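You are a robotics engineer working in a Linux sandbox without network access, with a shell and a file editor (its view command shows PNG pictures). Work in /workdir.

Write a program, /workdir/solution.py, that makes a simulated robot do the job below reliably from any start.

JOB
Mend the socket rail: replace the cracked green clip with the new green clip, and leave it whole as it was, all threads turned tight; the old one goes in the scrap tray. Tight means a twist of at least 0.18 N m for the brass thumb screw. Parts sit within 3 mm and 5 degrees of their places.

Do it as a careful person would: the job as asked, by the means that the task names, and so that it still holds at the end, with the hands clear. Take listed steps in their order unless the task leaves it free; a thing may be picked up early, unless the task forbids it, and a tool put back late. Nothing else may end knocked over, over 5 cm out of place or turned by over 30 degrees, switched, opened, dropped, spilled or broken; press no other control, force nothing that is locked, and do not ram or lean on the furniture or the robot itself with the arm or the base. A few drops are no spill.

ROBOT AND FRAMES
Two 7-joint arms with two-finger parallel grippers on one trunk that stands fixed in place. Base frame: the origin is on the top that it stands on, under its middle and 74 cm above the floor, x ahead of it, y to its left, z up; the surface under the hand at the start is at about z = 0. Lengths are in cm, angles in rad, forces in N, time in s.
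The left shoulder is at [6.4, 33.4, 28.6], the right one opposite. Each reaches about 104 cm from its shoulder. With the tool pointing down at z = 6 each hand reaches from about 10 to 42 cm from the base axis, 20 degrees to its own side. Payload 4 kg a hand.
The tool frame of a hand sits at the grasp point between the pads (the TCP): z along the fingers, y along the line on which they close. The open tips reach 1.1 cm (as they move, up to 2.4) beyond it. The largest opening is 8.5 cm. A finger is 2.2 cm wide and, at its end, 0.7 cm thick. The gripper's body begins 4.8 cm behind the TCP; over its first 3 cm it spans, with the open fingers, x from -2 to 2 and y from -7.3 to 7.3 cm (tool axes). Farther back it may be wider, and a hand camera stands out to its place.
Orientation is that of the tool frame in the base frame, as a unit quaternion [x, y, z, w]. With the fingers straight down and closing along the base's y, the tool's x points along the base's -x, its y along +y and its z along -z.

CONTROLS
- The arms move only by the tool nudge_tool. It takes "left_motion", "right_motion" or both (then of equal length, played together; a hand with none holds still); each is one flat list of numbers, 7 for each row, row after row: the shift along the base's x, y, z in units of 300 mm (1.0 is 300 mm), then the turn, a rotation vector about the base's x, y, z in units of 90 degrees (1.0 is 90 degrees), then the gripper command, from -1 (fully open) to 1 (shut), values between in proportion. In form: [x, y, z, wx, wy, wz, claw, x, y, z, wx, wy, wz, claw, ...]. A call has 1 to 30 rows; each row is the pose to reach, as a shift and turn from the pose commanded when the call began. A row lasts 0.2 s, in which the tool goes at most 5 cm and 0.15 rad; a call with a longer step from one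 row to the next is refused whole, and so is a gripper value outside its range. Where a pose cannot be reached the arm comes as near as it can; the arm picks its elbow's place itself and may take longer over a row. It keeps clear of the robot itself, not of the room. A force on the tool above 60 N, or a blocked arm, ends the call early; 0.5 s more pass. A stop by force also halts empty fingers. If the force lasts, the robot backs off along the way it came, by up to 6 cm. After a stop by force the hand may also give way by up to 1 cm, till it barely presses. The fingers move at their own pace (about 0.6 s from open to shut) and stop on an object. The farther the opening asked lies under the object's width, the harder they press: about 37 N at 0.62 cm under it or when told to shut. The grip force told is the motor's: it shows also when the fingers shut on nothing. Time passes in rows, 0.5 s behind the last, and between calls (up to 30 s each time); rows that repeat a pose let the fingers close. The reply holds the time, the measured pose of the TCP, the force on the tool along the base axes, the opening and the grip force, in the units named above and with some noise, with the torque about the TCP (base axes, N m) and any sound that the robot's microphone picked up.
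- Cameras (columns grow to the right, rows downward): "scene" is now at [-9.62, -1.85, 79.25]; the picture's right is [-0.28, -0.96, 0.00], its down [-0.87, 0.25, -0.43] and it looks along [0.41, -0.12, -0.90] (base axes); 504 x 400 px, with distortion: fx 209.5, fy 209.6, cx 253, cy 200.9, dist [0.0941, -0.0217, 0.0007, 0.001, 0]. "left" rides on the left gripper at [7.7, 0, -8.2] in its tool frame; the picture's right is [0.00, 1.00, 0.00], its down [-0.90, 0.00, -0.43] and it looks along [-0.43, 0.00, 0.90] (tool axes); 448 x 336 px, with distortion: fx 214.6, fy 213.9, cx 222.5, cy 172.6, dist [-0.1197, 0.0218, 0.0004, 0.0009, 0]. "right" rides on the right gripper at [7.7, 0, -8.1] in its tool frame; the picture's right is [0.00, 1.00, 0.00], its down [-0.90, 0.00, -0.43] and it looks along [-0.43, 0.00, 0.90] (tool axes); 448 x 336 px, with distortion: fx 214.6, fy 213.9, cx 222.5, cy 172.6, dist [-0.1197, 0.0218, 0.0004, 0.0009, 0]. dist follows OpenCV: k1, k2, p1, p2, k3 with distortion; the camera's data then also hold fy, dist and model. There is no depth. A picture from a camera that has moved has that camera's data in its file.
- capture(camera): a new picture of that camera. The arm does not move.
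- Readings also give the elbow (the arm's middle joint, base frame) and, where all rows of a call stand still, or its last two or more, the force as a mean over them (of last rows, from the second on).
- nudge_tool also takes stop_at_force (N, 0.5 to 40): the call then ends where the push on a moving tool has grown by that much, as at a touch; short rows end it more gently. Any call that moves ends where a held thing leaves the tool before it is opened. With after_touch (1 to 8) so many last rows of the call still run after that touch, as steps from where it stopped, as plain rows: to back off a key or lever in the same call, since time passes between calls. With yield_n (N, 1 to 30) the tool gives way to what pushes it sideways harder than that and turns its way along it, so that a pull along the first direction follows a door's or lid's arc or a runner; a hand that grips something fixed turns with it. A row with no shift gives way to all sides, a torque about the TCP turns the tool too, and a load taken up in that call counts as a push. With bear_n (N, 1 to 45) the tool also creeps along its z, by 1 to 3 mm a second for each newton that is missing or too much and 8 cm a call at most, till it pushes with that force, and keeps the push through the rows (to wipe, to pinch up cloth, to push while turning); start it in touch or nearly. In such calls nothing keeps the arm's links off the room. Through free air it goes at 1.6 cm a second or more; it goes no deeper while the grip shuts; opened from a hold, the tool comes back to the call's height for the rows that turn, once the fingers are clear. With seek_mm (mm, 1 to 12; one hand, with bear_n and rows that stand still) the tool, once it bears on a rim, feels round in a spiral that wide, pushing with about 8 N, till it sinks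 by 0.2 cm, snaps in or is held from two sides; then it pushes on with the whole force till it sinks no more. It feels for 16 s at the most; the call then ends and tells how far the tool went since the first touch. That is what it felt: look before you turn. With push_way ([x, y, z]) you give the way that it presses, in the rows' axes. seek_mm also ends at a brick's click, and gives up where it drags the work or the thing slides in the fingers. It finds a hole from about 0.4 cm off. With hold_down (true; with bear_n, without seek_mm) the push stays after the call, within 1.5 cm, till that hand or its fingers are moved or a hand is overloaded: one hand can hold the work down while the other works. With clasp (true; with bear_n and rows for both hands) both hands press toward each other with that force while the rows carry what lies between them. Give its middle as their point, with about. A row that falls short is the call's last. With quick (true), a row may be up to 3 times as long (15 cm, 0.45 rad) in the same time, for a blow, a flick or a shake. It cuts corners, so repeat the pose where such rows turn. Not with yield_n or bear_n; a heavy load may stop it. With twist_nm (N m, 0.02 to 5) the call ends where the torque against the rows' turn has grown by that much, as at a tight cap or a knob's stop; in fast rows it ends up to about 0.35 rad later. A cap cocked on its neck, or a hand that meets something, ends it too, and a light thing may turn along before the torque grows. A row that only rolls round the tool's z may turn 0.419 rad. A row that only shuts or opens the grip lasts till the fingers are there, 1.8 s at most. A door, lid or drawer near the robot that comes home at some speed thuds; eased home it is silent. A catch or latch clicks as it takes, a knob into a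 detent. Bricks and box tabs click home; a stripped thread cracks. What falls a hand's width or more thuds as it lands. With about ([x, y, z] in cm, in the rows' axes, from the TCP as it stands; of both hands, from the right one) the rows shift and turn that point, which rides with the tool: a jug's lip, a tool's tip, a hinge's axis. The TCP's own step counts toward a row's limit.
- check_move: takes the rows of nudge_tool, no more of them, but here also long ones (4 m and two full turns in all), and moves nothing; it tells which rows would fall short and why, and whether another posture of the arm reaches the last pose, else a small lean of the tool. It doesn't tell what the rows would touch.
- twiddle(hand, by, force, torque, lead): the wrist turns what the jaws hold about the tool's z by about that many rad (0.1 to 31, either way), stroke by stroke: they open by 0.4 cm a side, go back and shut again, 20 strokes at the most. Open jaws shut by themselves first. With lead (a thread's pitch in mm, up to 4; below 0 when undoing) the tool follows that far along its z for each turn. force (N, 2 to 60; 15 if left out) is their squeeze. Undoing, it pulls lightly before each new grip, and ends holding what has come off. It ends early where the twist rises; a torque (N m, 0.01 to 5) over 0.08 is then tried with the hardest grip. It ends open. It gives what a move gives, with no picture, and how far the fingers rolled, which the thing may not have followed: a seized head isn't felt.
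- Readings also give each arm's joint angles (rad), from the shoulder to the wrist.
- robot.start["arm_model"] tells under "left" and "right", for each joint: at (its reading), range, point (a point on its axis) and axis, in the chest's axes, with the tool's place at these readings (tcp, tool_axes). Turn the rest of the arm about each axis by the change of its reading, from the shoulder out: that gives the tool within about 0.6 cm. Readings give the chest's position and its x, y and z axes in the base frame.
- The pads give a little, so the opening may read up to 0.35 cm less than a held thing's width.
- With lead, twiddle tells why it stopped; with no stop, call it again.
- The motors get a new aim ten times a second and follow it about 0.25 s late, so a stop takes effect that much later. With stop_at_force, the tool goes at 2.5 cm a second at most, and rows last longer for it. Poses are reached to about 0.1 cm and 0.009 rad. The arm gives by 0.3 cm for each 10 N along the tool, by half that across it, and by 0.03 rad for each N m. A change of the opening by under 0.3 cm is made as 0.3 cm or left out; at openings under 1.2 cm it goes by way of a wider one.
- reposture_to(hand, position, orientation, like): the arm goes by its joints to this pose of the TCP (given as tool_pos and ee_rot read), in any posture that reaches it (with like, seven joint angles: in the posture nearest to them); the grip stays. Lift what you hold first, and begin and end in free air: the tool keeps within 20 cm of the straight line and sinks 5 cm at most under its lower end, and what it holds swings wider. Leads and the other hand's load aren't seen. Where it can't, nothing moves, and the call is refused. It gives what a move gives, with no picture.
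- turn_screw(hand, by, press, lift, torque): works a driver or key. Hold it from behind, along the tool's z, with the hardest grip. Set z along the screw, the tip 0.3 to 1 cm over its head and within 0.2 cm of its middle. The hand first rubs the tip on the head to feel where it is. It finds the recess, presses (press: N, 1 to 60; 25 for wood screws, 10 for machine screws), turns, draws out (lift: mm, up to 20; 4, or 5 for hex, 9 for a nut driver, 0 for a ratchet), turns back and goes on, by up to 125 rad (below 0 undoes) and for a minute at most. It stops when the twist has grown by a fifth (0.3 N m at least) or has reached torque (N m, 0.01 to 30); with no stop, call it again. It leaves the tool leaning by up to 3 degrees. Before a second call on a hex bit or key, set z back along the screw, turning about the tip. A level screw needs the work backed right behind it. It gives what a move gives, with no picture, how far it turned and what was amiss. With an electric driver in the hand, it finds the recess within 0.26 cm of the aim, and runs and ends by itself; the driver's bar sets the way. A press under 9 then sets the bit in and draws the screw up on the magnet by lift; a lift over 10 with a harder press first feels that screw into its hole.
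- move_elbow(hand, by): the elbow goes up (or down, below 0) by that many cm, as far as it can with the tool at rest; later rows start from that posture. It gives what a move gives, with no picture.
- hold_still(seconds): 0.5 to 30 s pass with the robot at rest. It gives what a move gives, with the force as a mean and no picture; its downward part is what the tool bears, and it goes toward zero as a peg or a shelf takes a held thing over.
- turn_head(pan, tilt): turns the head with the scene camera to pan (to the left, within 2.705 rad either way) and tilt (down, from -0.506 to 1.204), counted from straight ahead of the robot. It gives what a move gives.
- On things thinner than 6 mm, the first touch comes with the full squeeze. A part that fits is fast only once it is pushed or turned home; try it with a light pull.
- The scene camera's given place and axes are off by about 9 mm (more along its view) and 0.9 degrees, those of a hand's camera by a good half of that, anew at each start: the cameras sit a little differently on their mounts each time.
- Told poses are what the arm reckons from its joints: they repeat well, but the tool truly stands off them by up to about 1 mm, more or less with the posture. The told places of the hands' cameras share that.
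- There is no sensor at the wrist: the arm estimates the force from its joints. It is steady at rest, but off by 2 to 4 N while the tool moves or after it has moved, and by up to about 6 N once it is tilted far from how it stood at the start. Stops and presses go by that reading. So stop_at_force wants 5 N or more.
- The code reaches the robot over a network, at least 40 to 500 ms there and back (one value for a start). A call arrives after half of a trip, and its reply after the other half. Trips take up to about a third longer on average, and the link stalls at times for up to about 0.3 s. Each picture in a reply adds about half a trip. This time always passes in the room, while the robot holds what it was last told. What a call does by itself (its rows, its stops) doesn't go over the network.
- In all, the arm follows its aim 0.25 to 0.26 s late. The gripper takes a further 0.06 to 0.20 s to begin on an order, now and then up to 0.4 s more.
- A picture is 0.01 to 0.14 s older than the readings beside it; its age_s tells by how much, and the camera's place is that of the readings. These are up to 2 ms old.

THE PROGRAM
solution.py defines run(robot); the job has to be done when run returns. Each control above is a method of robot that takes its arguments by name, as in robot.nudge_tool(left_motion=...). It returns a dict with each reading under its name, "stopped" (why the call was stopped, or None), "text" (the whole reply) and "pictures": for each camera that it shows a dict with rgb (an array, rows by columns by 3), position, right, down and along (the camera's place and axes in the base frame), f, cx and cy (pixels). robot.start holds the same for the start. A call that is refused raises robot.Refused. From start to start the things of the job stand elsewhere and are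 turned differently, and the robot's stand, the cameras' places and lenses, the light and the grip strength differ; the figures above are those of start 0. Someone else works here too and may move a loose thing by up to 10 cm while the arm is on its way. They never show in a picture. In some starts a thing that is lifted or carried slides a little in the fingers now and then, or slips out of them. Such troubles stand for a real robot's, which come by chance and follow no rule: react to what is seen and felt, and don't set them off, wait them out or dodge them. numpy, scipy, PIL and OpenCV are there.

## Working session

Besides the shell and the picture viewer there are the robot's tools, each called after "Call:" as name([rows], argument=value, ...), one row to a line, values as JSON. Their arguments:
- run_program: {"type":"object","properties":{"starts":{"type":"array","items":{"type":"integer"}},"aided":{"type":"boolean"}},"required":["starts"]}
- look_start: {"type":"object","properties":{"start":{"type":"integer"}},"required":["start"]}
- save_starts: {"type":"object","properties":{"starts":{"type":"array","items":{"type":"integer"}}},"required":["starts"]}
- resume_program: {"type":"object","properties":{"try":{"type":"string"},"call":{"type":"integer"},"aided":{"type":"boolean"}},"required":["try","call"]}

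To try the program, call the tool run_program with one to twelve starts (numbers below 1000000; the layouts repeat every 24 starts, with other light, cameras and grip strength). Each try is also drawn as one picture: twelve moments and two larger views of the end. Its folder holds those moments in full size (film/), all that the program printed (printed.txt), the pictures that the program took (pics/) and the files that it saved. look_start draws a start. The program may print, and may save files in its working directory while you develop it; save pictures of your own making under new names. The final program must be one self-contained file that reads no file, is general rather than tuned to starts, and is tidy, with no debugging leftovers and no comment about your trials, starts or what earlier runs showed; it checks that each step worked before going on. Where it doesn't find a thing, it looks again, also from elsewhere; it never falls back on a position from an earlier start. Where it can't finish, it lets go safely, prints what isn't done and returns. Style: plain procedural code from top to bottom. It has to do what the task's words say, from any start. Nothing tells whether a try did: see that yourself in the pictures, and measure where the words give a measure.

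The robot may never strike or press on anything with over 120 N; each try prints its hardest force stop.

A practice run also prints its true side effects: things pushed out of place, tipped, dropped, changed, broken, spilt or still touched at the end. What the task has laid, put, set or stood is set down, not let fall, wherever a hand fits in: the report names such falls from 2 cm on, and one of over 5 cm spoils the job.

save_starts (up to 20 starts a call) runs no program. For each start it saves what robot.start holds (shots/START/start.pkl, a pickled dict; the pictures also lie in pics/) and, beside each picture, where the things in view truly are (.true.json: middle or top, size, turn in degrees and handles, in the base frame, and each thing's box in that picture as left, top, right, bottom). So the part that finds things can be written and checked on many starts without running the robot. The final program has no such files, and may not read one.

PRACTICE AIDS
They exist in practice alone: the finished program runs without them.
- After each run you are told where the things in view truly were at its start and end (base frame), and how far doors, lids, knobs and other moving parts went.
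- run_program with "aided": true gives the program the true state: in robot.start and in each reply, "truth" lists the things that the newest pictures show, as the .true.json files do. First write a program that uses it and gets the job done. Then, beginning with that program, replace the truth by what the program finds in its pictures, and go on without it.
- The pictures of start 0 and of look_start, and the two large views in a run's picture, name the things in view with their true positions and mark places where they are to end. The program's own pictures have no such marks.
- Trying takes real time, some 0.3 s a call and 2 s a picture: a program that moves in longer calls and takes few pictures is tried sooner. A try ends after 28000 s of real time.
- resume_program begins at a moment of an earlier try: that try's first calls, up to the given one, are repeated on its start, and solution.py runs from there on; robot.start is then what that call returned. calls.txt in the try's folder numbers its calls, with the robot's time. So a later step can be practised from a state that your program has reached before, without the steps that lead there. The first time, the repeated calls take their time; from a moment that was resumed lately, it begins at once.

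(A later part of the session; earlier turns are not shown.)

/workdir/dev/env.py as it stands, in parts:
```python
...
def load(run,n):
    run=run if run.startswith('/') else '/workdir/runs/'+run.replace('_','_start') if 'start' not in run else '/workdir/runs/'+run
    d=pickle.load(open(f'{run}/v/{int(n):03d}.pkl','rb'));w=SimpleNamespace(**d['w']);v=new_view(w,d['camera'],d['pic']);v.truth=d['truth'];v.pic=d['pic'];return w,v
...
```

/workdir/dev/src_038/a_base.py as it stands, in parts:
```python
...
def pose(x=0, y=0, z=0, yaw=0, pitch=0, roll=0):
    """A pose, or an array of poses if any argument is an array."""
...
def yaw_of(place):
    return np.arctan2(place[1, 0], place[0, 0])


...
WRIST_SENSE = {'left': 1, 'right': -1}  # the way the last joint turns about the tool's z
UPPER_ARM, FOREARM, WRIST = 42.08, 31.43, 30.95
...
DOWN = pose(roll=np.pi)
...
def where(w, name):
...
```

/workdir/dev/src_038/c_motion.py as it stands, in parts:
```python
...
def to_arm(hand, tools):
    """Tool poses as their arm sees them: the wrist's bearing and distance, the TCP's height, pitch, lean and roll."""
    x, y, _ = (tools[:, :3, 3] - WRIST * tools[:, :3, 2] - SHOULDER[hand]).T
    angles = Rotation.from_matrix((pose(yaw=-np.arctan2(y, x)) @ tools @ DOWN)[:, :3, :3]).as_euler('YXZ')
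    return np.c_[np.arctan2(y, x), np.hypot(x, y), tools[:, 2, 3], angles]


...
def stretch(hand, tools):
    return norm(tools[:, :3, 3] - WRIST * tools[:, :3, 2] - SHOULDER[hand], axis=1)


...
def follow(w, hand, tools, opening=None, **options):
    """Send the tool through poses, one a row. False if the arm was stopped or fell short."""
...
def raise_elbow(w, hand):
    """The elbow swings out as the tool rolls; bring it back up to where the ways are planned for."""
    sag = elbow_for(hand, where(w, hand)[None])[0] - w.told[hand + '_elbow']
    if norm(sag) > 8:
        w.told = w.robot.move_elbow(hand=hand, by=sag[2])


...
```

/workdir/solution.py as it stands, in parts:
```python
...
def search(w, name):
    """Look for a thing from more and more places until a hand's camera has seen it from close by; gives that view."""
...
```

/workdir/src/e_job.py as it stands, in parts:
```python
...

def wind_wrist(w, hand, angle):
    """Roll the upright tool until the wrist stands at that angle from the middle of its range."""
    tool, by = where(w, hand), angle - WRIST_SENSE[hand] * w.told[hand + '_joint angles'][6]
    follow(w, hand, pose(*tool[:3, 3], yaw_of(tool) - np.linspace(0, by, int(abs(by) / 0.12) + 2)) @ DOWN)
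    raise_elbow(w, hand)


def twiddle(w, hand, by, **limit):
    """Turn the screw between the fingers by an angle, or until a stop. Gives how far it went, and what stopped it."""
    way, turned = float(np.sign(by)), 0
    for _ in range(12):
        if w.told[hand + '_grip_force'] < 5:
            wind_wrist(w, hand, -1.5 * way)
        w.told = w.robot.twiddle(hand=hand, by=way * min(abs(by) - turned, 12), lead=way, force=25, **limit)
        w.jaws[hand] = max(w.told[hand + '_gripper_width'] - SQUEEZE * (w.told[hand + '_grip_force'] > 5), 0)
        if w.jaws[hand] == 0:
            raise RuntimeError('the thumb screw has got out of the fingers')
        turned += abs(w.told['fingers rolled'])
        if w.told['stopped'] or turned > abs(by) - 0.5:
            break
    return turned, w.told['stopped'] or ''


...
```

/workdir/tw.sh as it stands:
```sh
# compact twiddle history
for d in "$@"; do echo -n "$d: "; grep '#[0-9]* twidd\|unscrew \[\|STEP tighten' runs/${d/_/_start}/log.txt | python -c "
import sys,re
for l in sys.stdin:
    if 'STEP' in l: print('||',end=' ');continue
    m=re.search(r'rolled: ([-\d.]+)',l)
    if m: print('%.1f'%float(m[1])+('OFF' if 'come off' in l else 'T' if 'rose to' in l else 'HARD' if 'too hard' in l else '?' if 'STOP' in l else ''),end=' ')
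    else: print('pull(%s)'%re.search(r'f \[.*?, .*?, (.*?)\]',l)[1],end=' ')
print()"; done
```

```bash
cd /workdir && cat src/[a-e]_*.py > solution.py && python - <<'E'
import glob,re,numpy as np
rows=[]
for f in sorted(glob.glob('runs/0*/log.txt')):
    prev=None
    for l in open(f):
        m=re.search(r'#(\d+) (\w+) ([lr]) \S+ \[(.*?)\] f .* sw(-?\d+) q7 (\S+)',l)
        if not m: continue
        p=np.array(eval(m[4])); sh=np.array([6,33 if m[3]=='l' else -33,28.57])
        span=np.linalg.norm(p+[0,0,30.95]-sh)
        if m[2]=='twidd' and prev:
            r=re.search(r'rolled: ([-\d.]+)',l); s=re.search(r'strokes: (\d+)',l)
            rows.append((prev[0],span,f[5:-8],int(m[1]),m[3],prev[1],int(m[5]),prev[2],float(m[6]),r and r[1],s and s[1],'room' in l))
        prev=(span,int(m[5]),float(m[6]))
rows.sort()
for r in rows:
    if r[0]<26.2 or abs(r[6])>45: print('%.2f %.2f'%r[:2],*r[2:])
E
```

```text
25.04 25.04 024_start115 291 r 121 121 -0.89 -0.89 0.0 0 True
25.05 25.04 024_start115 290 r 121 121 -0.89 -0.89 0.0 0 True
25.08 25.08 024_start115 284 r 123 123 -0.89 -0.89 0.0 0 True
25.08 25.08 024_start115 285 r 123 123 -0.89 -0.89 0.0 0 True
25.11 25.29 024_start115 282 r 81 120 -0.83 -3.06 5.358 7 False
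25.11 25.27 024_start115 41 r -20 -41 1.18 2.89 -14.661 6 False
25.12 25.25 016_start19 37 r -3 -32 -0.1 2.38 -13.003 5 False
25.16 25.47 024_start115 296 r 101 74 -1.06 0.75 -2.007 2 False
25.18 25.13 024_start115 324 r 19 19 -1.55 -1.63 0.017 2 False
25.20 25.23 019_start19 40 r -15 -41 1.17 2.94 -14.835 6 False
25.22 25.35 030_start372 322 r -7 121 0.23 -3.06 12.008 6 False
25.23 25.25 030_start372 329 r 0 87 0.45 -0.97 4.887 6 False
25.24 25.24 030_start372 333 r 10 13 0.5 0.21 0.384 2 False
25.25 25.20 019_start19 39 r -2 -15 -0.12 1.17 -2.007 2 False
25.25 25.29 016_start19 38 r -32 -36 2.38 2.73 -13.003 5 False
25.25 25.22 030_start372 335 r 4 5 1.03 0.89 0.035 2 False
25.26 25.28 024_start115 322 r 35 37 -2.92 -2.89 12.566 5 False
25.26 25.24 045_start516 270 r -8 121 0.54 -3.06 12.008 5 False
25.27 25.34 024_start115 42 r -41 -39 2.89 2.93 -12.566 5 False
25.28 25.18 024_start115 323 r 37 19 -2.89 -1.55 1.239 3 False
25.29 25.08 024_start115 283 r 120 123 -3.06 -0.89 1.047 5 True
25.29 25.21 030_start372 326 r 11 26 0.33 -1.83 12.008 5 False
25.29 25.34 016_start19 39 r -36 -40 2.73 2.86 -9.617 6 False
25.31 25.28 045_start516 277 r 11 13 0.3 0.14 0.017 2 False
25.32 25.27 045_start516 274 r 11 121 0.3 -0.24 4.643 7 False
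25.32 25.30 045_start516 267 r -12 9 0.13 -1.29 12.008 5 False
25.33 25.24 030_start372 319 r 0 18 -1.19 -2.39 2.007 2 False
25.34 25.38 016_start19 40 r -40 -13 2.86 1.03 -3.368 6 False
25.34 25.41 019_start19 46 r -42 -39 2.83 2.85 -12.566 5 False
25.34 25.32 024_start115 43 r -39 -11 2.93 0.65 -3.159 4 False
25.35 25.34 019_start19 45 r -44 -42 2.92 2.83 -2.007 2 False
25.35 25.11 024_start115 281 r 2 81 -1.25 -0.83 10.821 7 False
25.36 25.11 024_start115 40 r -6 -20 -0.17 1.18 -2.007 2 False
25.38 25.40 045_start516 54 r 4 -13 -0.5 1.07 -12.008 5 False
25.40 25.41 045_start516 57 r 3 -12 -0.58 0.76 -8.325 5 False
25.42 25.47 030_start372 68 r 5 -8 0.56 1.79 -2.007 2 False
25.42 25.39 045_start516 51 r 8 -13 -0.08 1.29 -12.008 5 False
25.43 25.45 024_start115 302 r -36 -36 2.84 2.76 -2.007 2 False
25.43 25.40 045_start516 264 r -5 13 -1.49 -2.52 2.007 2 False
25.45 25.49 027_start252 53 r 4 -13 -0.48 1.1 -12.008 5 False
25.45 25.61 024_start115 303 r -36 -47 2.76 2.98 -6.632 3 False
25.45 25.68 030_start372 77 r 5 -47 -0.66 2.97 -8.378 3 False
25.45 25.26 024_start115 321 r -4 35 -0.14 -2.92 16.755 6 False
25.46 25.49 030_start372 74 r 7 -11 -0.6 0.98 -12.008 5 False
25.47 25.50 016_start12 51 r -32 -36 2.76 2.87 -12.741 5 False
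25.47 25.35 024_start115 297 r 74 -34 0.75 2.87 -7.994 3 False
25.48 25.42 030_start372 71 r 13 -8 -0.35 1.04 -12.008 5 False
25.48 25.72 027_start252 56 r 3 -47 -0.58 2.92 -8.203 3 False
25.50 25.69 016_start12 52 r -36 -48 2.87 2.94 -6.458 3 False
25.51 25.63 019_start19 51 r -39 -38 2.86 2.78 -2.007 2 False
25.52 25.39 045_start516 48 r 1 -18 2.55 2.47 -2.007 3 False
25.57 25.47 016_start12 50 r 4 -32 0.69 2.76 -13.003 5 False
25.57 25.43 027_start252 50 r 6 -13 -0.13 1.33 -12.008 5 False
25.57 25.54 027_start252 47 r 0 -21 2.52 2.46 -2.007 3 False
25.61 25.61 030_start380 281 r -2 -1 0.4 0.29 0.017 2 False
25.64 25.60 030_start380 278 r -4 21 0.57 -1.81 4.224 3 False
25.67 25.64 030_start380 275 r -4 14 0.48 -1.15 12.008 5 False
25.71 25.80 027_start260 51 r 3 -14 -0.51 1.14 -12.008 5 False
25.71 25.84 027_start260 54 r 3 -14 -0.55 1.1 -12.008 5 False
25.72 25.66 030_start380 272 r -5 13 0.25 -1.31 12.008 5 False
25.73 25.80 030_start380 48 r 2 -15 -0.5 1.18 -12.008 5 False
25.75 25.84 030_start380 51 r 3 -14 -0.57 1.11 -12.008 5 False
25.78 25.74 030_start380 45 r -2 -15 -0.07 1.25 -2.007 2 False
25.81 25.81 040_start500 47 r -3 -17 -0.18 1.14 -2.007 2 False
25.83 25.93 016_start20 37 r -1 -31 -0.0 2.4 -13.003 5 False
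25.83 26.10 027_start260 57 r 3 -45 -0.61 2.93 -8.203 3 False
25.84 25.86 040_start500 50 r 1 -15 -0.57 1.13 -12.008 5 False
25.84 26.10 016_start20 39 r -38 -44 2.75 2.9 -6.458 3 False
25.84 25.72 027_start260 48 r -1 -15 -0.02 1.27 -2.007 2 False
25.85 25.76 030_start380 269 r 5 23 -1.13 -2.45 2.007 2 False
25.87 26.09 030_start380 54 r 3 -44 -0.61 2.92 -8.203 3 False
25.88 25.97 040_start500 53 r 2 -14 -0.59 1.12 -12.008 5 False
25.93 25.84 016_start20 38 r -31 -38 2.4 2.75 -13.003 5 False
25.96 26.25 040_start500 56 r 3 -48 -0.61 2.94 -8.203 3 False
26.13 26.29 019_start5 38 l -7 -30 -1.48 -3.06 -14.835 6 False
26.17 26.23 024_start101 37 l -7 -27 -1.52 -2.99 -14.661 6 False
26.18 26.13 019_start5 37 l 6 -7 -0.21 -1.48 -2.007 3 False
29.46 29.61 019_start6 52 r -43 -48 2.81 2.94 -3.316 2 False
32.36 32.58 019_start23 302 r -34 -51 2.43 2.95 -13.265 5 False
38.58 38.68 019_start7 40 r -32 -47 1.32 2.89 -14.312 6 False
38.70 38.82 024_start103 39 r -30 -46 1.34 2.88 -14.312 6 False
48.99 49.05 019_start14 309 r 3 -51 -1.26 2.89 -17.628 6 False
49.01 49.10 019_start14 250 r 4 -50 -1.28 2.88 -14.486 5 False
49.01 49.03 019_start14 281 r 3 -51 -1.28 2.88 -14.486 5 False
49.02 49.11 019_start14 256 r -48 -49 2.79 2.79 -12.566 5 False
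49.03 49.13 019_start14 315 r -49 -49 2.81 2.81 -12.566 5 False
49.03 49.02 019_start14 255 r -50 -48 2.87 2.79 -2.007 2 False
49.05 49.03 019_start14 314 r -51 -49 2.88 2.81 -2.007 2 False
49.06 49.17 019_start14 287 r -49 -49 2.77 2.78 -9.425 4 False
49.07 49.06 019_start14 286 r -51 -49 2.87 2.77 -2.007 2 False
52.60 52.67 019_start5 315 r 3 -49 -1.26 2.82 -14.312 5 False
52.62 52.72 019_start5 320 r -49 -47 2.81 2.73 -2.007 2 False
52.72 52.70 019_start5 321 r -47 -50 2.73 2.9 -12.741 5 False
53.11 53.14 019_start18 333 r -48 -47 2.74 2.65 -2.007 2 False
53.14 53.13 019_start18 334 r -47 -49 2.65 2.82 -12.741 5 False
53.14 53.17 019_start18 328 r 1 -49 -1.21 2.75 -14.137 5 False
53.20 53.35 019_start18 306 r -48 -48 2.78 2.79 -12.566 5 False
53.21 53.23 019_start18 300 r 1 -50 -1.12 2.87 -14.137 5 False
53.22 53.20 019_start18 305 r -50 -48 2.87 2.78 -2.007 2 False
53.26 53.29 019_start18 272 r -50 -48 2.81 2.73 -2.007 2 False
53.27 53.31 019_start18 267 r 1 -50 -1.16 2.82 -14.137 5 False
53.29 53.23 019_start18 273 r -48 -49 2.73 2.88 -12.741 5 False
53.41 53.39 019_start18 50 r -48 -47 2.84 2.76 -2.007 2 False
53.43 53.64 024_start114 43 r -47 -47 2.74 2.75 -3.142 2 False
53.44 53.44 019_start18 45 r -44 -48 2.69 2.84 -12.741 5 False
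53.46 53.43 024_start114 42 r -43 -47 2.75 2.74 -12.566 5 False
53.77 53.77 019_start5 287 r -48 -46 2.78 2.69 -2.007 2 False
53.79 53.77 019_start5 282 r 1 -48 -1.18 2.78 -14.137 5 False
53.87 53.91 019_start5 251 r 3 -50 -1.25 2.87 -14.312 5 False
53.87 53.82 019_start5 257 r -48 -48 2.79 2.79 -12.566 5 False
53.89 53.87 019_start5 256 r -50 -48 2.87 2.79 -2.007 2 False
```

```bash
cd /workdir && python - <<'E'
import pickle,glob,json,numpy as np
d=pickle.load(open('shots/0/start.pkl','rb'))
m=d['arm_model']['right']
print(m.keys() if isinstance(m,dict) else m)
for j in m['joints']: print(j['range'])
for f in sorted(glob.glob('runs/045_start516/v/*.pkl')):
    v=pickle.load(open(f,'rb'))
    if v['call'] in (47,59,259): print(v['call'],v['w']['told']['right_joint angles'],v['w']['told']['right_tool_pos'], [l for l in v['w']['told']['text'].split('\n') if 'allow' in l])
out=[]
for s in range(24):
    t=json.load(open(glob.glob(f'shots/{s}/pics/*scene.true.json')[0]))
    t=t.get('things',t) if isinstance(t,dict) else t
    b=[x for x in t if x['name']=='brass thumb screw']
    if not b: continue
    c=np.array(b[0]['centre'][:2]+[6.45+30.95])
    out.append((s,[round(float(np.linalg.norm(c-[6,y,28.57])),1) for y in (33,-33)]))
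print(out)
E
```

```text
dict_keys(['at', 'range', 'point', 'axis', 'slides', 'tcp', 'tool_axes'])Traceback (most recent call last):
  File "<stdin>", line 5, in <module>
KeyError: 'joints'
```

```bash
cd /workdir && cat dev/ed.py | head -30 && python - <<'E'
import re
p='src/e_job.py'; s=open(p).read()
old=s[s.index('def wind_wrist'):s.index('def twiddle')]
new='''def wind_wrist(w, hand, angle):
    """Roll the upright tool until the wrist stands at that angle from the middle of its range.

    A tightly folded arm has no room for turning, so there the tool leans away from the shoulder by a degree or two.
    """
    tool, by = where(w, hand), angle - WRIST_SENSE[hand] * w.told[hand + '_joint angles'][6]
    tools = pose(*tool[:3, 3], yaw_of(tool) - np.linspace(0, by, int(abs(by) / 0.12) + 2)) @ DOWN
    pivot = pose(*tool[:3, 3], to_arm(hand, tools)[0, 0])
    lean = max(26 - stretch(hand, tools)[0], 0) / WRIST
    follow(w, hand, pivot @ pose(pitch=lean) @ inv(pivot) @ tools)
    raise_elbow(w, hand)


'''
s=s.replace(old,new); open(p,'w').write(s)
p='src/c_motion.py'; s=open(p).read()
s=s.replace("by=sag[2])","by=min(sag[2], 40))"); open(p,'w').write(s)
E
bash mk.sh; grep -n "w.robot\.\|robot\." src/[a-e]_*.py
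```

```text
def sub(f,*pairs):
    f='/workdir/src/'+[n for n in __import__('os').listdir('/workdir/src') if n.startswith(f)][0];s=open(f).read()
    for a,b in zip(pairs[::2],pairs[1::2]):
        assert s.count(a)==1,(s.count(a),a);s=s.replace(a,b)
    open(f,'w').write(s)
def redef(f,name,text):
    import re
    f='/workdir/src/'+[n for n in __import__('os').listdir('/workdir/src') if n.startswith(f)][0];s=open(f).read()
    m=re.search(r'^def '+name+r'\(.*?(?=\n\n\n|\Z)',s,re.S|re.M);assert m,name
    rest=s[m.end():]
    s=s[:m.start()]+text.strip('\n')+(rest or '\n') if text else s[:m.start()-3]+(rest or '\n');open(f,'w').write(s)
src/b_vision.py:46:    return new_view(w, camera, w.robot.capture(camera=camera)['pictures'][camera])
src/c_motion.py:101:        w.told = w.robot.nudge_tool(**{hand + '_motion': np.vstack([rows, rows[-1]]).ravel().tolist()}, **options)
src/c_motion.py:129:        w.told = w.robot.move_elbow(hand=hand, by=min(sag[2], 40))
src/e_job.py:30:            w.told = w.robot.turn_head(pan=pan + turn, tilt=tilt)
src/e_job.py:94:        w.told = w.robot.twiddle(hand=hand, by=way * min(abs(by) - turned, 12), lead=way, force=25, **limit)
src/e_job.py:270:    w = SimpleNamespace(robot=robot, told=robot.start, on={}, at={}, jaws=dict.fromkeys(HANDS, WIDE_OPEN),
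src/e_job.py:275:        except (RuntimeError, robot.Refused) as trouble:
```

Call:
run_program(starts=[516,115,500,372], aided=true)

```text
start 516: the program ran to its end; ended at 811 s after 288 calls; force stops 0; side effects: none; picture: runs/046_start516/film.png
truly, at the start (base frame, cm): socket rail board middle [27.7, -26.8, 1.9], turned -76.0 degrees; red clip middle [23.8, -11.2, 3.6], turned -76.0 degrees; red-banded socket middle [23.8, -11.2, 5.6], turned -76.0 degrees; white clip middle [24.7, -14.8, 3.6], turned -76.0 degrees; white-banded socket middle [24.7, -14.8, 5.6], turned -76.0 degrees; yellow clip middle [25.6, -18.5, 3.6], turned -76.0 degrees; yellow-banded socket middle [25.6, -18.5, 5.6], turned -76.0 degrees; green clip middle [6.4, -9.0, 1.4], turned -67.0 degrees; green-banded socket middle [26.6, -22.2, 5.6], turned -76.0 degrees; orange clip middle [27.5, -25.9, 3.6], turned -76.0 degrees; orange-banded socket middle [27.5, -25.9, 5.6], turned -76.0 degrees; blue clip middle [28.5, -29.6, 3.6], turned -76.0 degrees; blue-banded socket middle [28.5, -29.6, 5.6], turned -76.0 degrees; end stop middle [29.6, -33.9, 3.0], turned -76.0 degrees; brass thumb screw middle [29.8, -35.0, 3.8], turned -76.0 degrees; cracked green clip middle [26.6, -22.2, 3.6], turned -76.0 degrees
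truly, at the end (base frame, cm): socket rail board middle [27.5, -26.8, 1.9], turned -77.0 degrees; red clip middle [23.8, -11.2, 3.6], turned -76.0 degrees; red-banded socket middle [23.8, -11.2, 5.6], turned -76.0 degrees; white clip middle [24.7, -14.9, 3.6], turned -77.0 degrees; white-banded socket middle [24.7, -14.9, 5.6], turned -77.0 degrees; yellow clip middle [25.5, -18.6, 3.6], turned -77.0 degrees; yellow-banded socket middle [25.5, -18.6, 5.6], turned -77.0 degrees; green clip middle [26.4, -22.3, 3.6], turned -77.0 degrees; green-banded socket middle [26.5, -22.3, 5.6], turned -73.0 degrees; orange clip middle [27.4, -26.0, 3.6], turned -77.0 degrees; orange-banded socket middle [27.3, -26.0, 5.6], turned -76.0 degrees; blue clip middle [28.2, -29.8, 3.6], turned -77.0 degrees; blue-banded socket middle [28.3, -29.8, 5.6], turned -77.0 degrees; end stop middle [29.2, -34.1, 3.0], turned -77.0 degrees; brass thumb screw middle [29.5, -35.1, 3.8], turned 109.0 degrees; cracked green clip middle [48.4, -55.0, 1.8], turned -45.0 degrees
The socket rail is mended.

start 115: the program ran to its end; ended at 381 s after 120 calls; force stops 0; side effects: none; picture: runs/046_start115/film.png
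truly, at the start (base frame, cm): socket rail board middle [22.5, -32.8, 1.9], turned -41.0 degrees; red clip middle [10.4, -22.3, 3.6], turned -41.0 degrees; red-banded socket middle [10.4, -22.3, 5.6], turned -41.0 degrees; white clip middle [13.3, -24.8, 3.6], turned -41.0 degrees; white-banded socket middle [13.3, -24.8, 5.6], turned -41.0 degrees; yellow clip middle [16.1, -27.3, 3.6], turned -41.0 degrees; yellow-banded socket middle [16.1, -27.3, 5.6], turned -41.0 degrees; green clip middle [-3.5, -14.6, 1.4], turned -69.0 degrees; green-banded socket middle [19.0, -29.8, 5.6], turned -41.0 degrees; orange clip middle [21.9, -32.3, 3.6], turned -41.0 degrees; orange-banded socket middle [21.9, -32.3, 5.6], turned -41.0 degrees; blue clip middle [24.8, -34.8, 3.6], turned -41.0 degrees; blue-banded socket middle [24.8, -34.8, 5.6], turned -41.0 degrees; end stop middle [28.1, -37.7, 3.0], turned -41.0 degrees; brass thumb screw middle [28.9, -38.4, 3.8], turned -41.0 degrees; cracked green clip middle [19.0, -29.8, 3.6], turned -41.0 degrees
truly, at the end (base frame, cm): socket rail board middle [22.4, -32.8, 1.9], turned -41.0 degrees; red clip middle [10.3, -22.3, 3.6], turned -41.0 degrees; red-banded socket middle [10.3, -22.3, 5.6], turned -41.0 degrees; white clip middle [13.2, -24.8, 3.6], turned -41.0 degrees; white-banded socket middle [13.2, -24.8, 5.6], turned -41.0 degrees; yellow clip middle [16.1, -27.3, 3.6], turned -41.0 degrees; yellow-banded socket middle [16.1, -27.3, 5.6], turned -41.0 degrees; green clip middle [-3.5, -14.6, 1.4], turned -69.0 degrees; green-banded socket middle [19.0, -29.8, 5.6], turned -41.0 degrees; orange clip middle [33.4, -42.1, 3.6], turned -41.0 degrees; orange-banded socket middle [33.4, -42.1, 5.6], turned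 -41.0 degrees; blue clip middle [36.4, -44.8, 3.6], turned -41.0 degrees; blue-banded socket middle [36.4, -44.9, 5.6], turned -41.0 degrees; end stop middle [41.8, -38.0, 0.8], turned -41.0 degrees; brass thumb screw middle [42.6, -38.8, 2.2], turned 124.0 degrees; cracked green clip middle [18.9, -29.8, 3.6], turned -41.0 degrees
Stopped because the cracked clip does not slide to its place. Not done: slide the clips off; fetch the new clip; move the socket to the new clip; scrap the cracked clip; slide the clips on; put the end stop back; tighten the thumb screw; check the rail; take the hands clear

start 500: the program ran to its end; ended at 827 s after 307 calls; force stops 0; side effects: none; picture: runs/046_start500/film.png
truly, at the start (base frame, cm): socket rail board middle [23.4, -31.9, 1.9], turned -41.0 degrees; red clip middle [11.3, -21.3, 3.6], turned -41.0 degrees; red-banded socket middle [11.3, -21.3, 5.6], turned -41.0 degrees; white clip middle [14.1, -23.8, 3.6], turned -41.0 degrees; white-banded socket middle [14.1, -23.8, 5.6], turned -41.0 degrees; yellow clip middle [17.0, -26.3, 3.6], turned -41.0 degrees; yellow-banded socket middle [17.0, -26.3, 5.6], turned -41.0 degrees; green clip middle [-5.1, -23.0, 1.4], turned -24.0 degrees; green-banded socket middle [19.9, -28.8, 5.6], turned -41.0 degrees; orange clip middle [22.7, -31.3, 3.6], turned -41.0 degrees; orange-banded socket middle [22.7, -31.3, 5.6], turned -41.0 degrees; blue clip middle [25.6, -33.8, 3.6], turned -41.0 degrees; blue-banded socket middle [25.6, -33.8, 5.6], turned -41.0 degrees; end stop middle [28.9, -36.8, 3.0], turned -41.0 degrees; brass thumb screw middle [29.8, -37.5, 3.8], turned -41.0 degrees; cracked green clip middle [19.9, -28.8, 3.6],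 turned -41.0 degrees
truly, at the end (base frame, cm): socket rail board middle [23.3, -31.9, 1.9], turned -41.0 degrees; red clip middle [11.3, -21.3, 3.6], turned -41.0 degrees; red-banded socket middle [11.3, -21.3, 5.6], turned -41.0 degrees; white clip middle [14.1, -23.8, 3.6], turned -41.0 degrees; white-banded socket middle [14.1, -23.8, 5.6], turned -41.0 degrees; yellow clip middle [17.0, -26.3, 3.6], turned -41.0 degrees; yellow-banded socket middle [17.0, -26.3, 5.6], turned -41.0 degrees; green clip middle [19.9, -28.8, 3.6], turned -41.0 degrees; green-banded socket middle [19.9, -28.8, 5.6], turned -40.0 degrees; orange clip middle [22.7, -31.3, 3.6], turned -41.0 degrees; orange-banded socket middle [22.7, -31.4, 5.6], turned -40.0 degrees; blue clip middle [25.6, -33.9, 3.6], turned -42.0 degrees; blue-banded socket middle [25.5, -33.9, 5.6], turned -43.0 degrees; end stop middle [28.9, -36.8, 3.0], turned -42.0 degrees; brass thumb screw middle [29.7, -37.5, 3.8], turned 108.0 degrees; cracked green clip middle [48.6, -55.1, 1.8], turned -45.0 degrees
The socket rail is mended.

start 372: the program ran to its end; ended at 811 s after 299 calls; force stops 0; side effects: none; picture: runs/046_start372/film.png
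truly, at the start (base frame, cm): socket rail board middle [27.7, -26.8, 1.9], turned -76.0 degrees; red clip middle [23.8, -11.2, 3.6], turned -76.0 degrees; red-banded socket middle [23.8, -11.2, 5.6], turned -76.0 degrees; white clip middle [24.7, -14.8, 3.6], turned -76.0 degrees; white-banded socket middle [24.7, -14.8, 5.6], turned -76.0 degrees; yellow clip middle [25.6, -18.5, 3.6], turned -76.0 degrees; yellow-banded socket middle [25.6, -18.5, 5.6], turned -76.0 degrees; green clip middle [6.4, -9.0, 1.4], turned -67.0 degrees; green-banded socket middle [26.6, -22.2, 5.6], turned -76.0 degrees; orange clip middle [27.5, -25.9, 3.6], turned -76.0 degrees; orange-banded socket middle [27.5, -25.9, 5.6], turned -76.0 degrees; blue clip middle [28.5, -29.6, 3.6], turned -76.0 degrees; blue-banded socket middle [28.5, -29.6, 5.6], turned -76.0 degrees; end stop middle [29.6, -33.9, 3.0], turned -76.0 degrees; brass thumb screw middle [29.8, -35.0, 3.8], turned -76.0 degrees; cracked green clip middle [26.6, -22.2, 3.6], turned -76.0 degrees
truly, at the end (base frame, cm): socket rail board middle [27.5, -26.8, 1.9], turned -76.0 degrees; red clip middle [23.7, -11.2, 3.6], turned -76.0 degrees; red-banded socket middle [23.7, -11.2, 5.6], turned -76.0 degrees; white clip middle [24.6, -14.9, 3.6], turned -76.0 degrees; white-banded socket middle [24.6, -14.9, 5.6], turned -76.0 degrees; yellow clip middle [25.5, -18.6, 3.6], turned -76.0 degrees; yellow-banded socket middle [25.5, -18.6, 5.6], turned -76.0 degrees; green clip middle [26.4, -22.3, 3.6], turned -76.0 degrees; green-banded socket middle [26.4, -22.3, 5.6], turned -75.0 degrees; orange clip middle [27.3, -26.0, 3.6], turned -76.0 degrees; orange-banded socket middle [27.3, -26.0, 5.6], turned -76.0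 degrees; blue clip middle [28.2, -29.7, 3.6], turned -76.0 degrees; blue-banded socket middle [28.2, -29.7, 5.6], turned -77.0 degrees; end stop middle [29.2, -34.1, 3.0], turned -78.0 degrees; brass thumb screw middle [29.5, -35.1, 3.8], turned 69.0 degrees; cracked green clip middle [48.5, -55.2, 1.8], turned -45.0 degrees
The socket rail is mended.
```

```bash
cd /workdir && cat src/[a-e]_*.py > solution.py; bash tw.sh 046_516 046_115 046_500 046_372; for s in 516 500 372; do grep twidd runs/046_start$s/log.txt | grep '#[0-9]* twidd' | grep -o 'sw-\?[0-9]*' | tr '\n' ' '; echo; done; sed -n '/STEP slide the clips off/,$p' runs/046_start115/log.txt | grep -v "inhand" | cut -c1-330
```

```text
046_516: -2.0 -12.0 -12.0 -9.0 pull(-2.0) || 2.0 12.0 12.0 4.4T 0.3T 
046_115: -2.0 -12.0 -12.0 -8.2T pull(-1.1) 
046_500: -2.0 -12.0 -12.0 -8.2OFF || 2.0 12.0 12.0 4.2T 0.1T 
046_372: -2.0 -12.0 -12.0 -8.2OFF || 2.0 12.0 12.0 4.4T 0.0T 
sw-20 sw-13 sw-14 sw-17 sw15 sw12 sw12 sw23 sw-0 
sw-17 sw-15 sw-14 sw-48 sw24 sw14 sw13 sw22 sw-1 
sw-12 sw-13 sw-14 sw-44 sw12 sw10 sw11 sw18 sw-3 
 327.0 STEP slide the clips off call 90
 327.0 SLIDE blue
 329.6    #91 nudge r approach/travel [27.12, -36.67, 10.27] f [2.0, -1.2, -0.5] w 4.72 0.1 sw-2 q7 -0.21  
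 329.6   see v19 r board ok [1.0] at [22.43, -32.73, 0.0] y-40.7 ERR [0.03, 0.07] dz 0.00 dyaw 0.3 tilt 0
 329.6   see v19 r blue ok [0.98] at [2.92, -0.01, 2.2] y0.0 ERR [-0.05, 0.14] dz 0.00 dyaw 0.3 tilt 0
 330.7    #93 nudge r take/approach [27.04, -36.84, 10.25] f [1.7, -1.0, -0.6] w 4.72 0.2 sw-2 q7 -0.19  
 333.9    #94 nudge r take/approach [25.12, -34.98, 4.89] f [-0.1, -1.7, 2.2] w 4.72 0.1 sw-3 q7 -0.17  
 333.9 approach blue ('right', 0, -26)
 335.6    #95 nudge r take/set_jaws [25.11, -35.0, 4.9] f [-0.5, -2.4, 2.8] w 3.38 35.1 sw-2 q7 -0.17  
 340.5    #97 nudge r slide_clips_off/slide [32.22, -41.16, 4.91] f [0.7, -0.1, 0.3] w 3.38 34.5 sw-1 q7 -0.15  
 343.7    #98 nudge r slide_clips_off/slide [36.75, -45.12, 4.91] f [1.1, 0.3, 2.0] w 3.38 34.5 sw-0 q7 -0.13  
 345.2    #99 nudge r withdraw/set_jaws [36.81, -45.13, 4.91] f [1.1, -1.6, -0.9] w 4.72 0.0 sw-0 q7 -0.13  
 347.0    #100 nudge r release/withdraw [38.78, -46.82, 10.27] f [-0.8, -0.7, -0.2] w 4.72 0.0 sw0 q7 -0.14  
 347.0   see v21 r board ok [1.0] at [22.33, -32.65, 0.0] y-40.7 ERR [-0.07, 0.15] dz 0.00 dyaw 0.3 tilt 0
 347.0   see v21 r blue ok [0.93] at [18.62, -0.0, 2.2] y0.4 ERR [0.04, 0.01] dz 0.00 dyaw 0.7 tilt 0
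 347.0 SLIDE orange
 349.0    #102 nudge r approach/travel [33.26, -41.22, 11.06] f [0.3, -1.3, 0.8] w 4.72 0.0 sw-1 q7 -0.20  
 350.8    #103 nudge r approach/travel [24.11, -34.18, 10.25] f [-0.4, -1.3, -1.4] w 4.72 0.1 sw-2 q7 -0.21  
 350.8   see v22 r board ok [1.0] at [22.35, -32.62, 0.0] y-40.6 ERR [-0.05, 0.18] dz 0.00 dyaw 0.4 tilt 0
 350.8   see v22 r orange ok [0.9] at [-0.88, -0.0, 2.2] y0.0 ERR [0.02, 0.13] dz 0.00 dyaw 0.4 tilt 0
 351.9    #105 nudge r take/approach [24.29, -34.26, 10.23] f [-1.1, -1.1, -1.3] w 4.72 0.0 sw-2 q7 -0.22  
 355.1    #106 nudge r take/approach [22.21, -32.57, 4.96] f [1.3, -0.1, 1.7] w 4.72 0.0 sw-4 q7 -0.18  
 355.1 approach orange ('right', 0, -26)
 356.8    #107 nudge r take/set_jaws [22.22, -32.57, 4.97] f [1.6, 0.0, 2.0] w 3.38 34.6 sw-4 q7 -0.18  
 361.7    #109 nudge r slide_clips_off/slide [29.33, -38.6, 4.97] f [-0.9, -0.7, 4.4] w 3.38 34.7 sw-1 q7 -0.16  
 364.8    #110 nudge r slide_clips_off/slide [33.8, -42.4, 4.98] f [-1.1, -0.3, 5.6] w 3.38 33.6 sw-1 q7 -0.14  
 367.0    #111 nudge r withdraw/set_jaws [33.82, -42.42, 4.98] f [0.0, -0.9, -0.1] w 4.72 0.0 sw-1 q7 -0.14  
 368.8    #112 nudge r release/withdraw [35.79, -44.15, 10.16] f [0.6, -1.8, -0.3] w 4.72 0.1 sw-0 q7 -0.15  
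 368.8 off [0.224, 0.0]
 368.8   see v24 r board ok [0.99] at [22.39, -32.67, 0.0] y-40.7 ERR [-0.01, 0.13] dz 0.00 dyaw 0.3 tilt 0
 368.8   see v24 r orange MISS [0.0] at [14.27, 0.04, 2.2] y-0.1 ERR [-0.15, 0.16] dz 0.00 dyaw 0.3 tilt 0
 368.8 SEARCH board
 371.8    #114 nudge r <genexpr>/travel [23.85, -62.48, 14.64] f [0.4, -0.7, 1.3] w 4.72 0.1 sw2 q7 0.33  
 374.2    #115 nudge r <genexpr>/travel [8.63, -68.9, 15.97] f [0.3, -1.2, -2.3] w 4.72 0.1 sw7 q7 0.18  
 376.9    #116 nudge l visit/travel [26.74, -7.85, 28.21] f [-1.1, -0.4, -0.7] w 8.53 0.1 sw2 q7 0.49  
 379.2    #117 nudge l visit/travel [22.35, -27.71, 21.39] f [-1.6, 1.1, -2.6] w 8.53 0.0 sw3 q7 0.33  
 379.2   see v25 l board ok [1.0] at [22.35, -32.8, 0.0] y-40.7 ERR [-0.05, -0.0] dz 0.00 dyaw 0.3 tilt 0
 380.9    #119 nudge l visit/travel [22.36, -28.36, 19.41] f [-1.6, 0.9, -2.4] w 8.53 0.0 sw3 q7 0.33  
 380.9   see v26 l board ok [1.0] at [22.34, -32.79, 0.0] y-40.7 ERR [-0.06, 0.01] dz 0.00 dyaw 0.3 tilt 0
 380.9 SLIDE cracked
 380.9 approach cracked None
```

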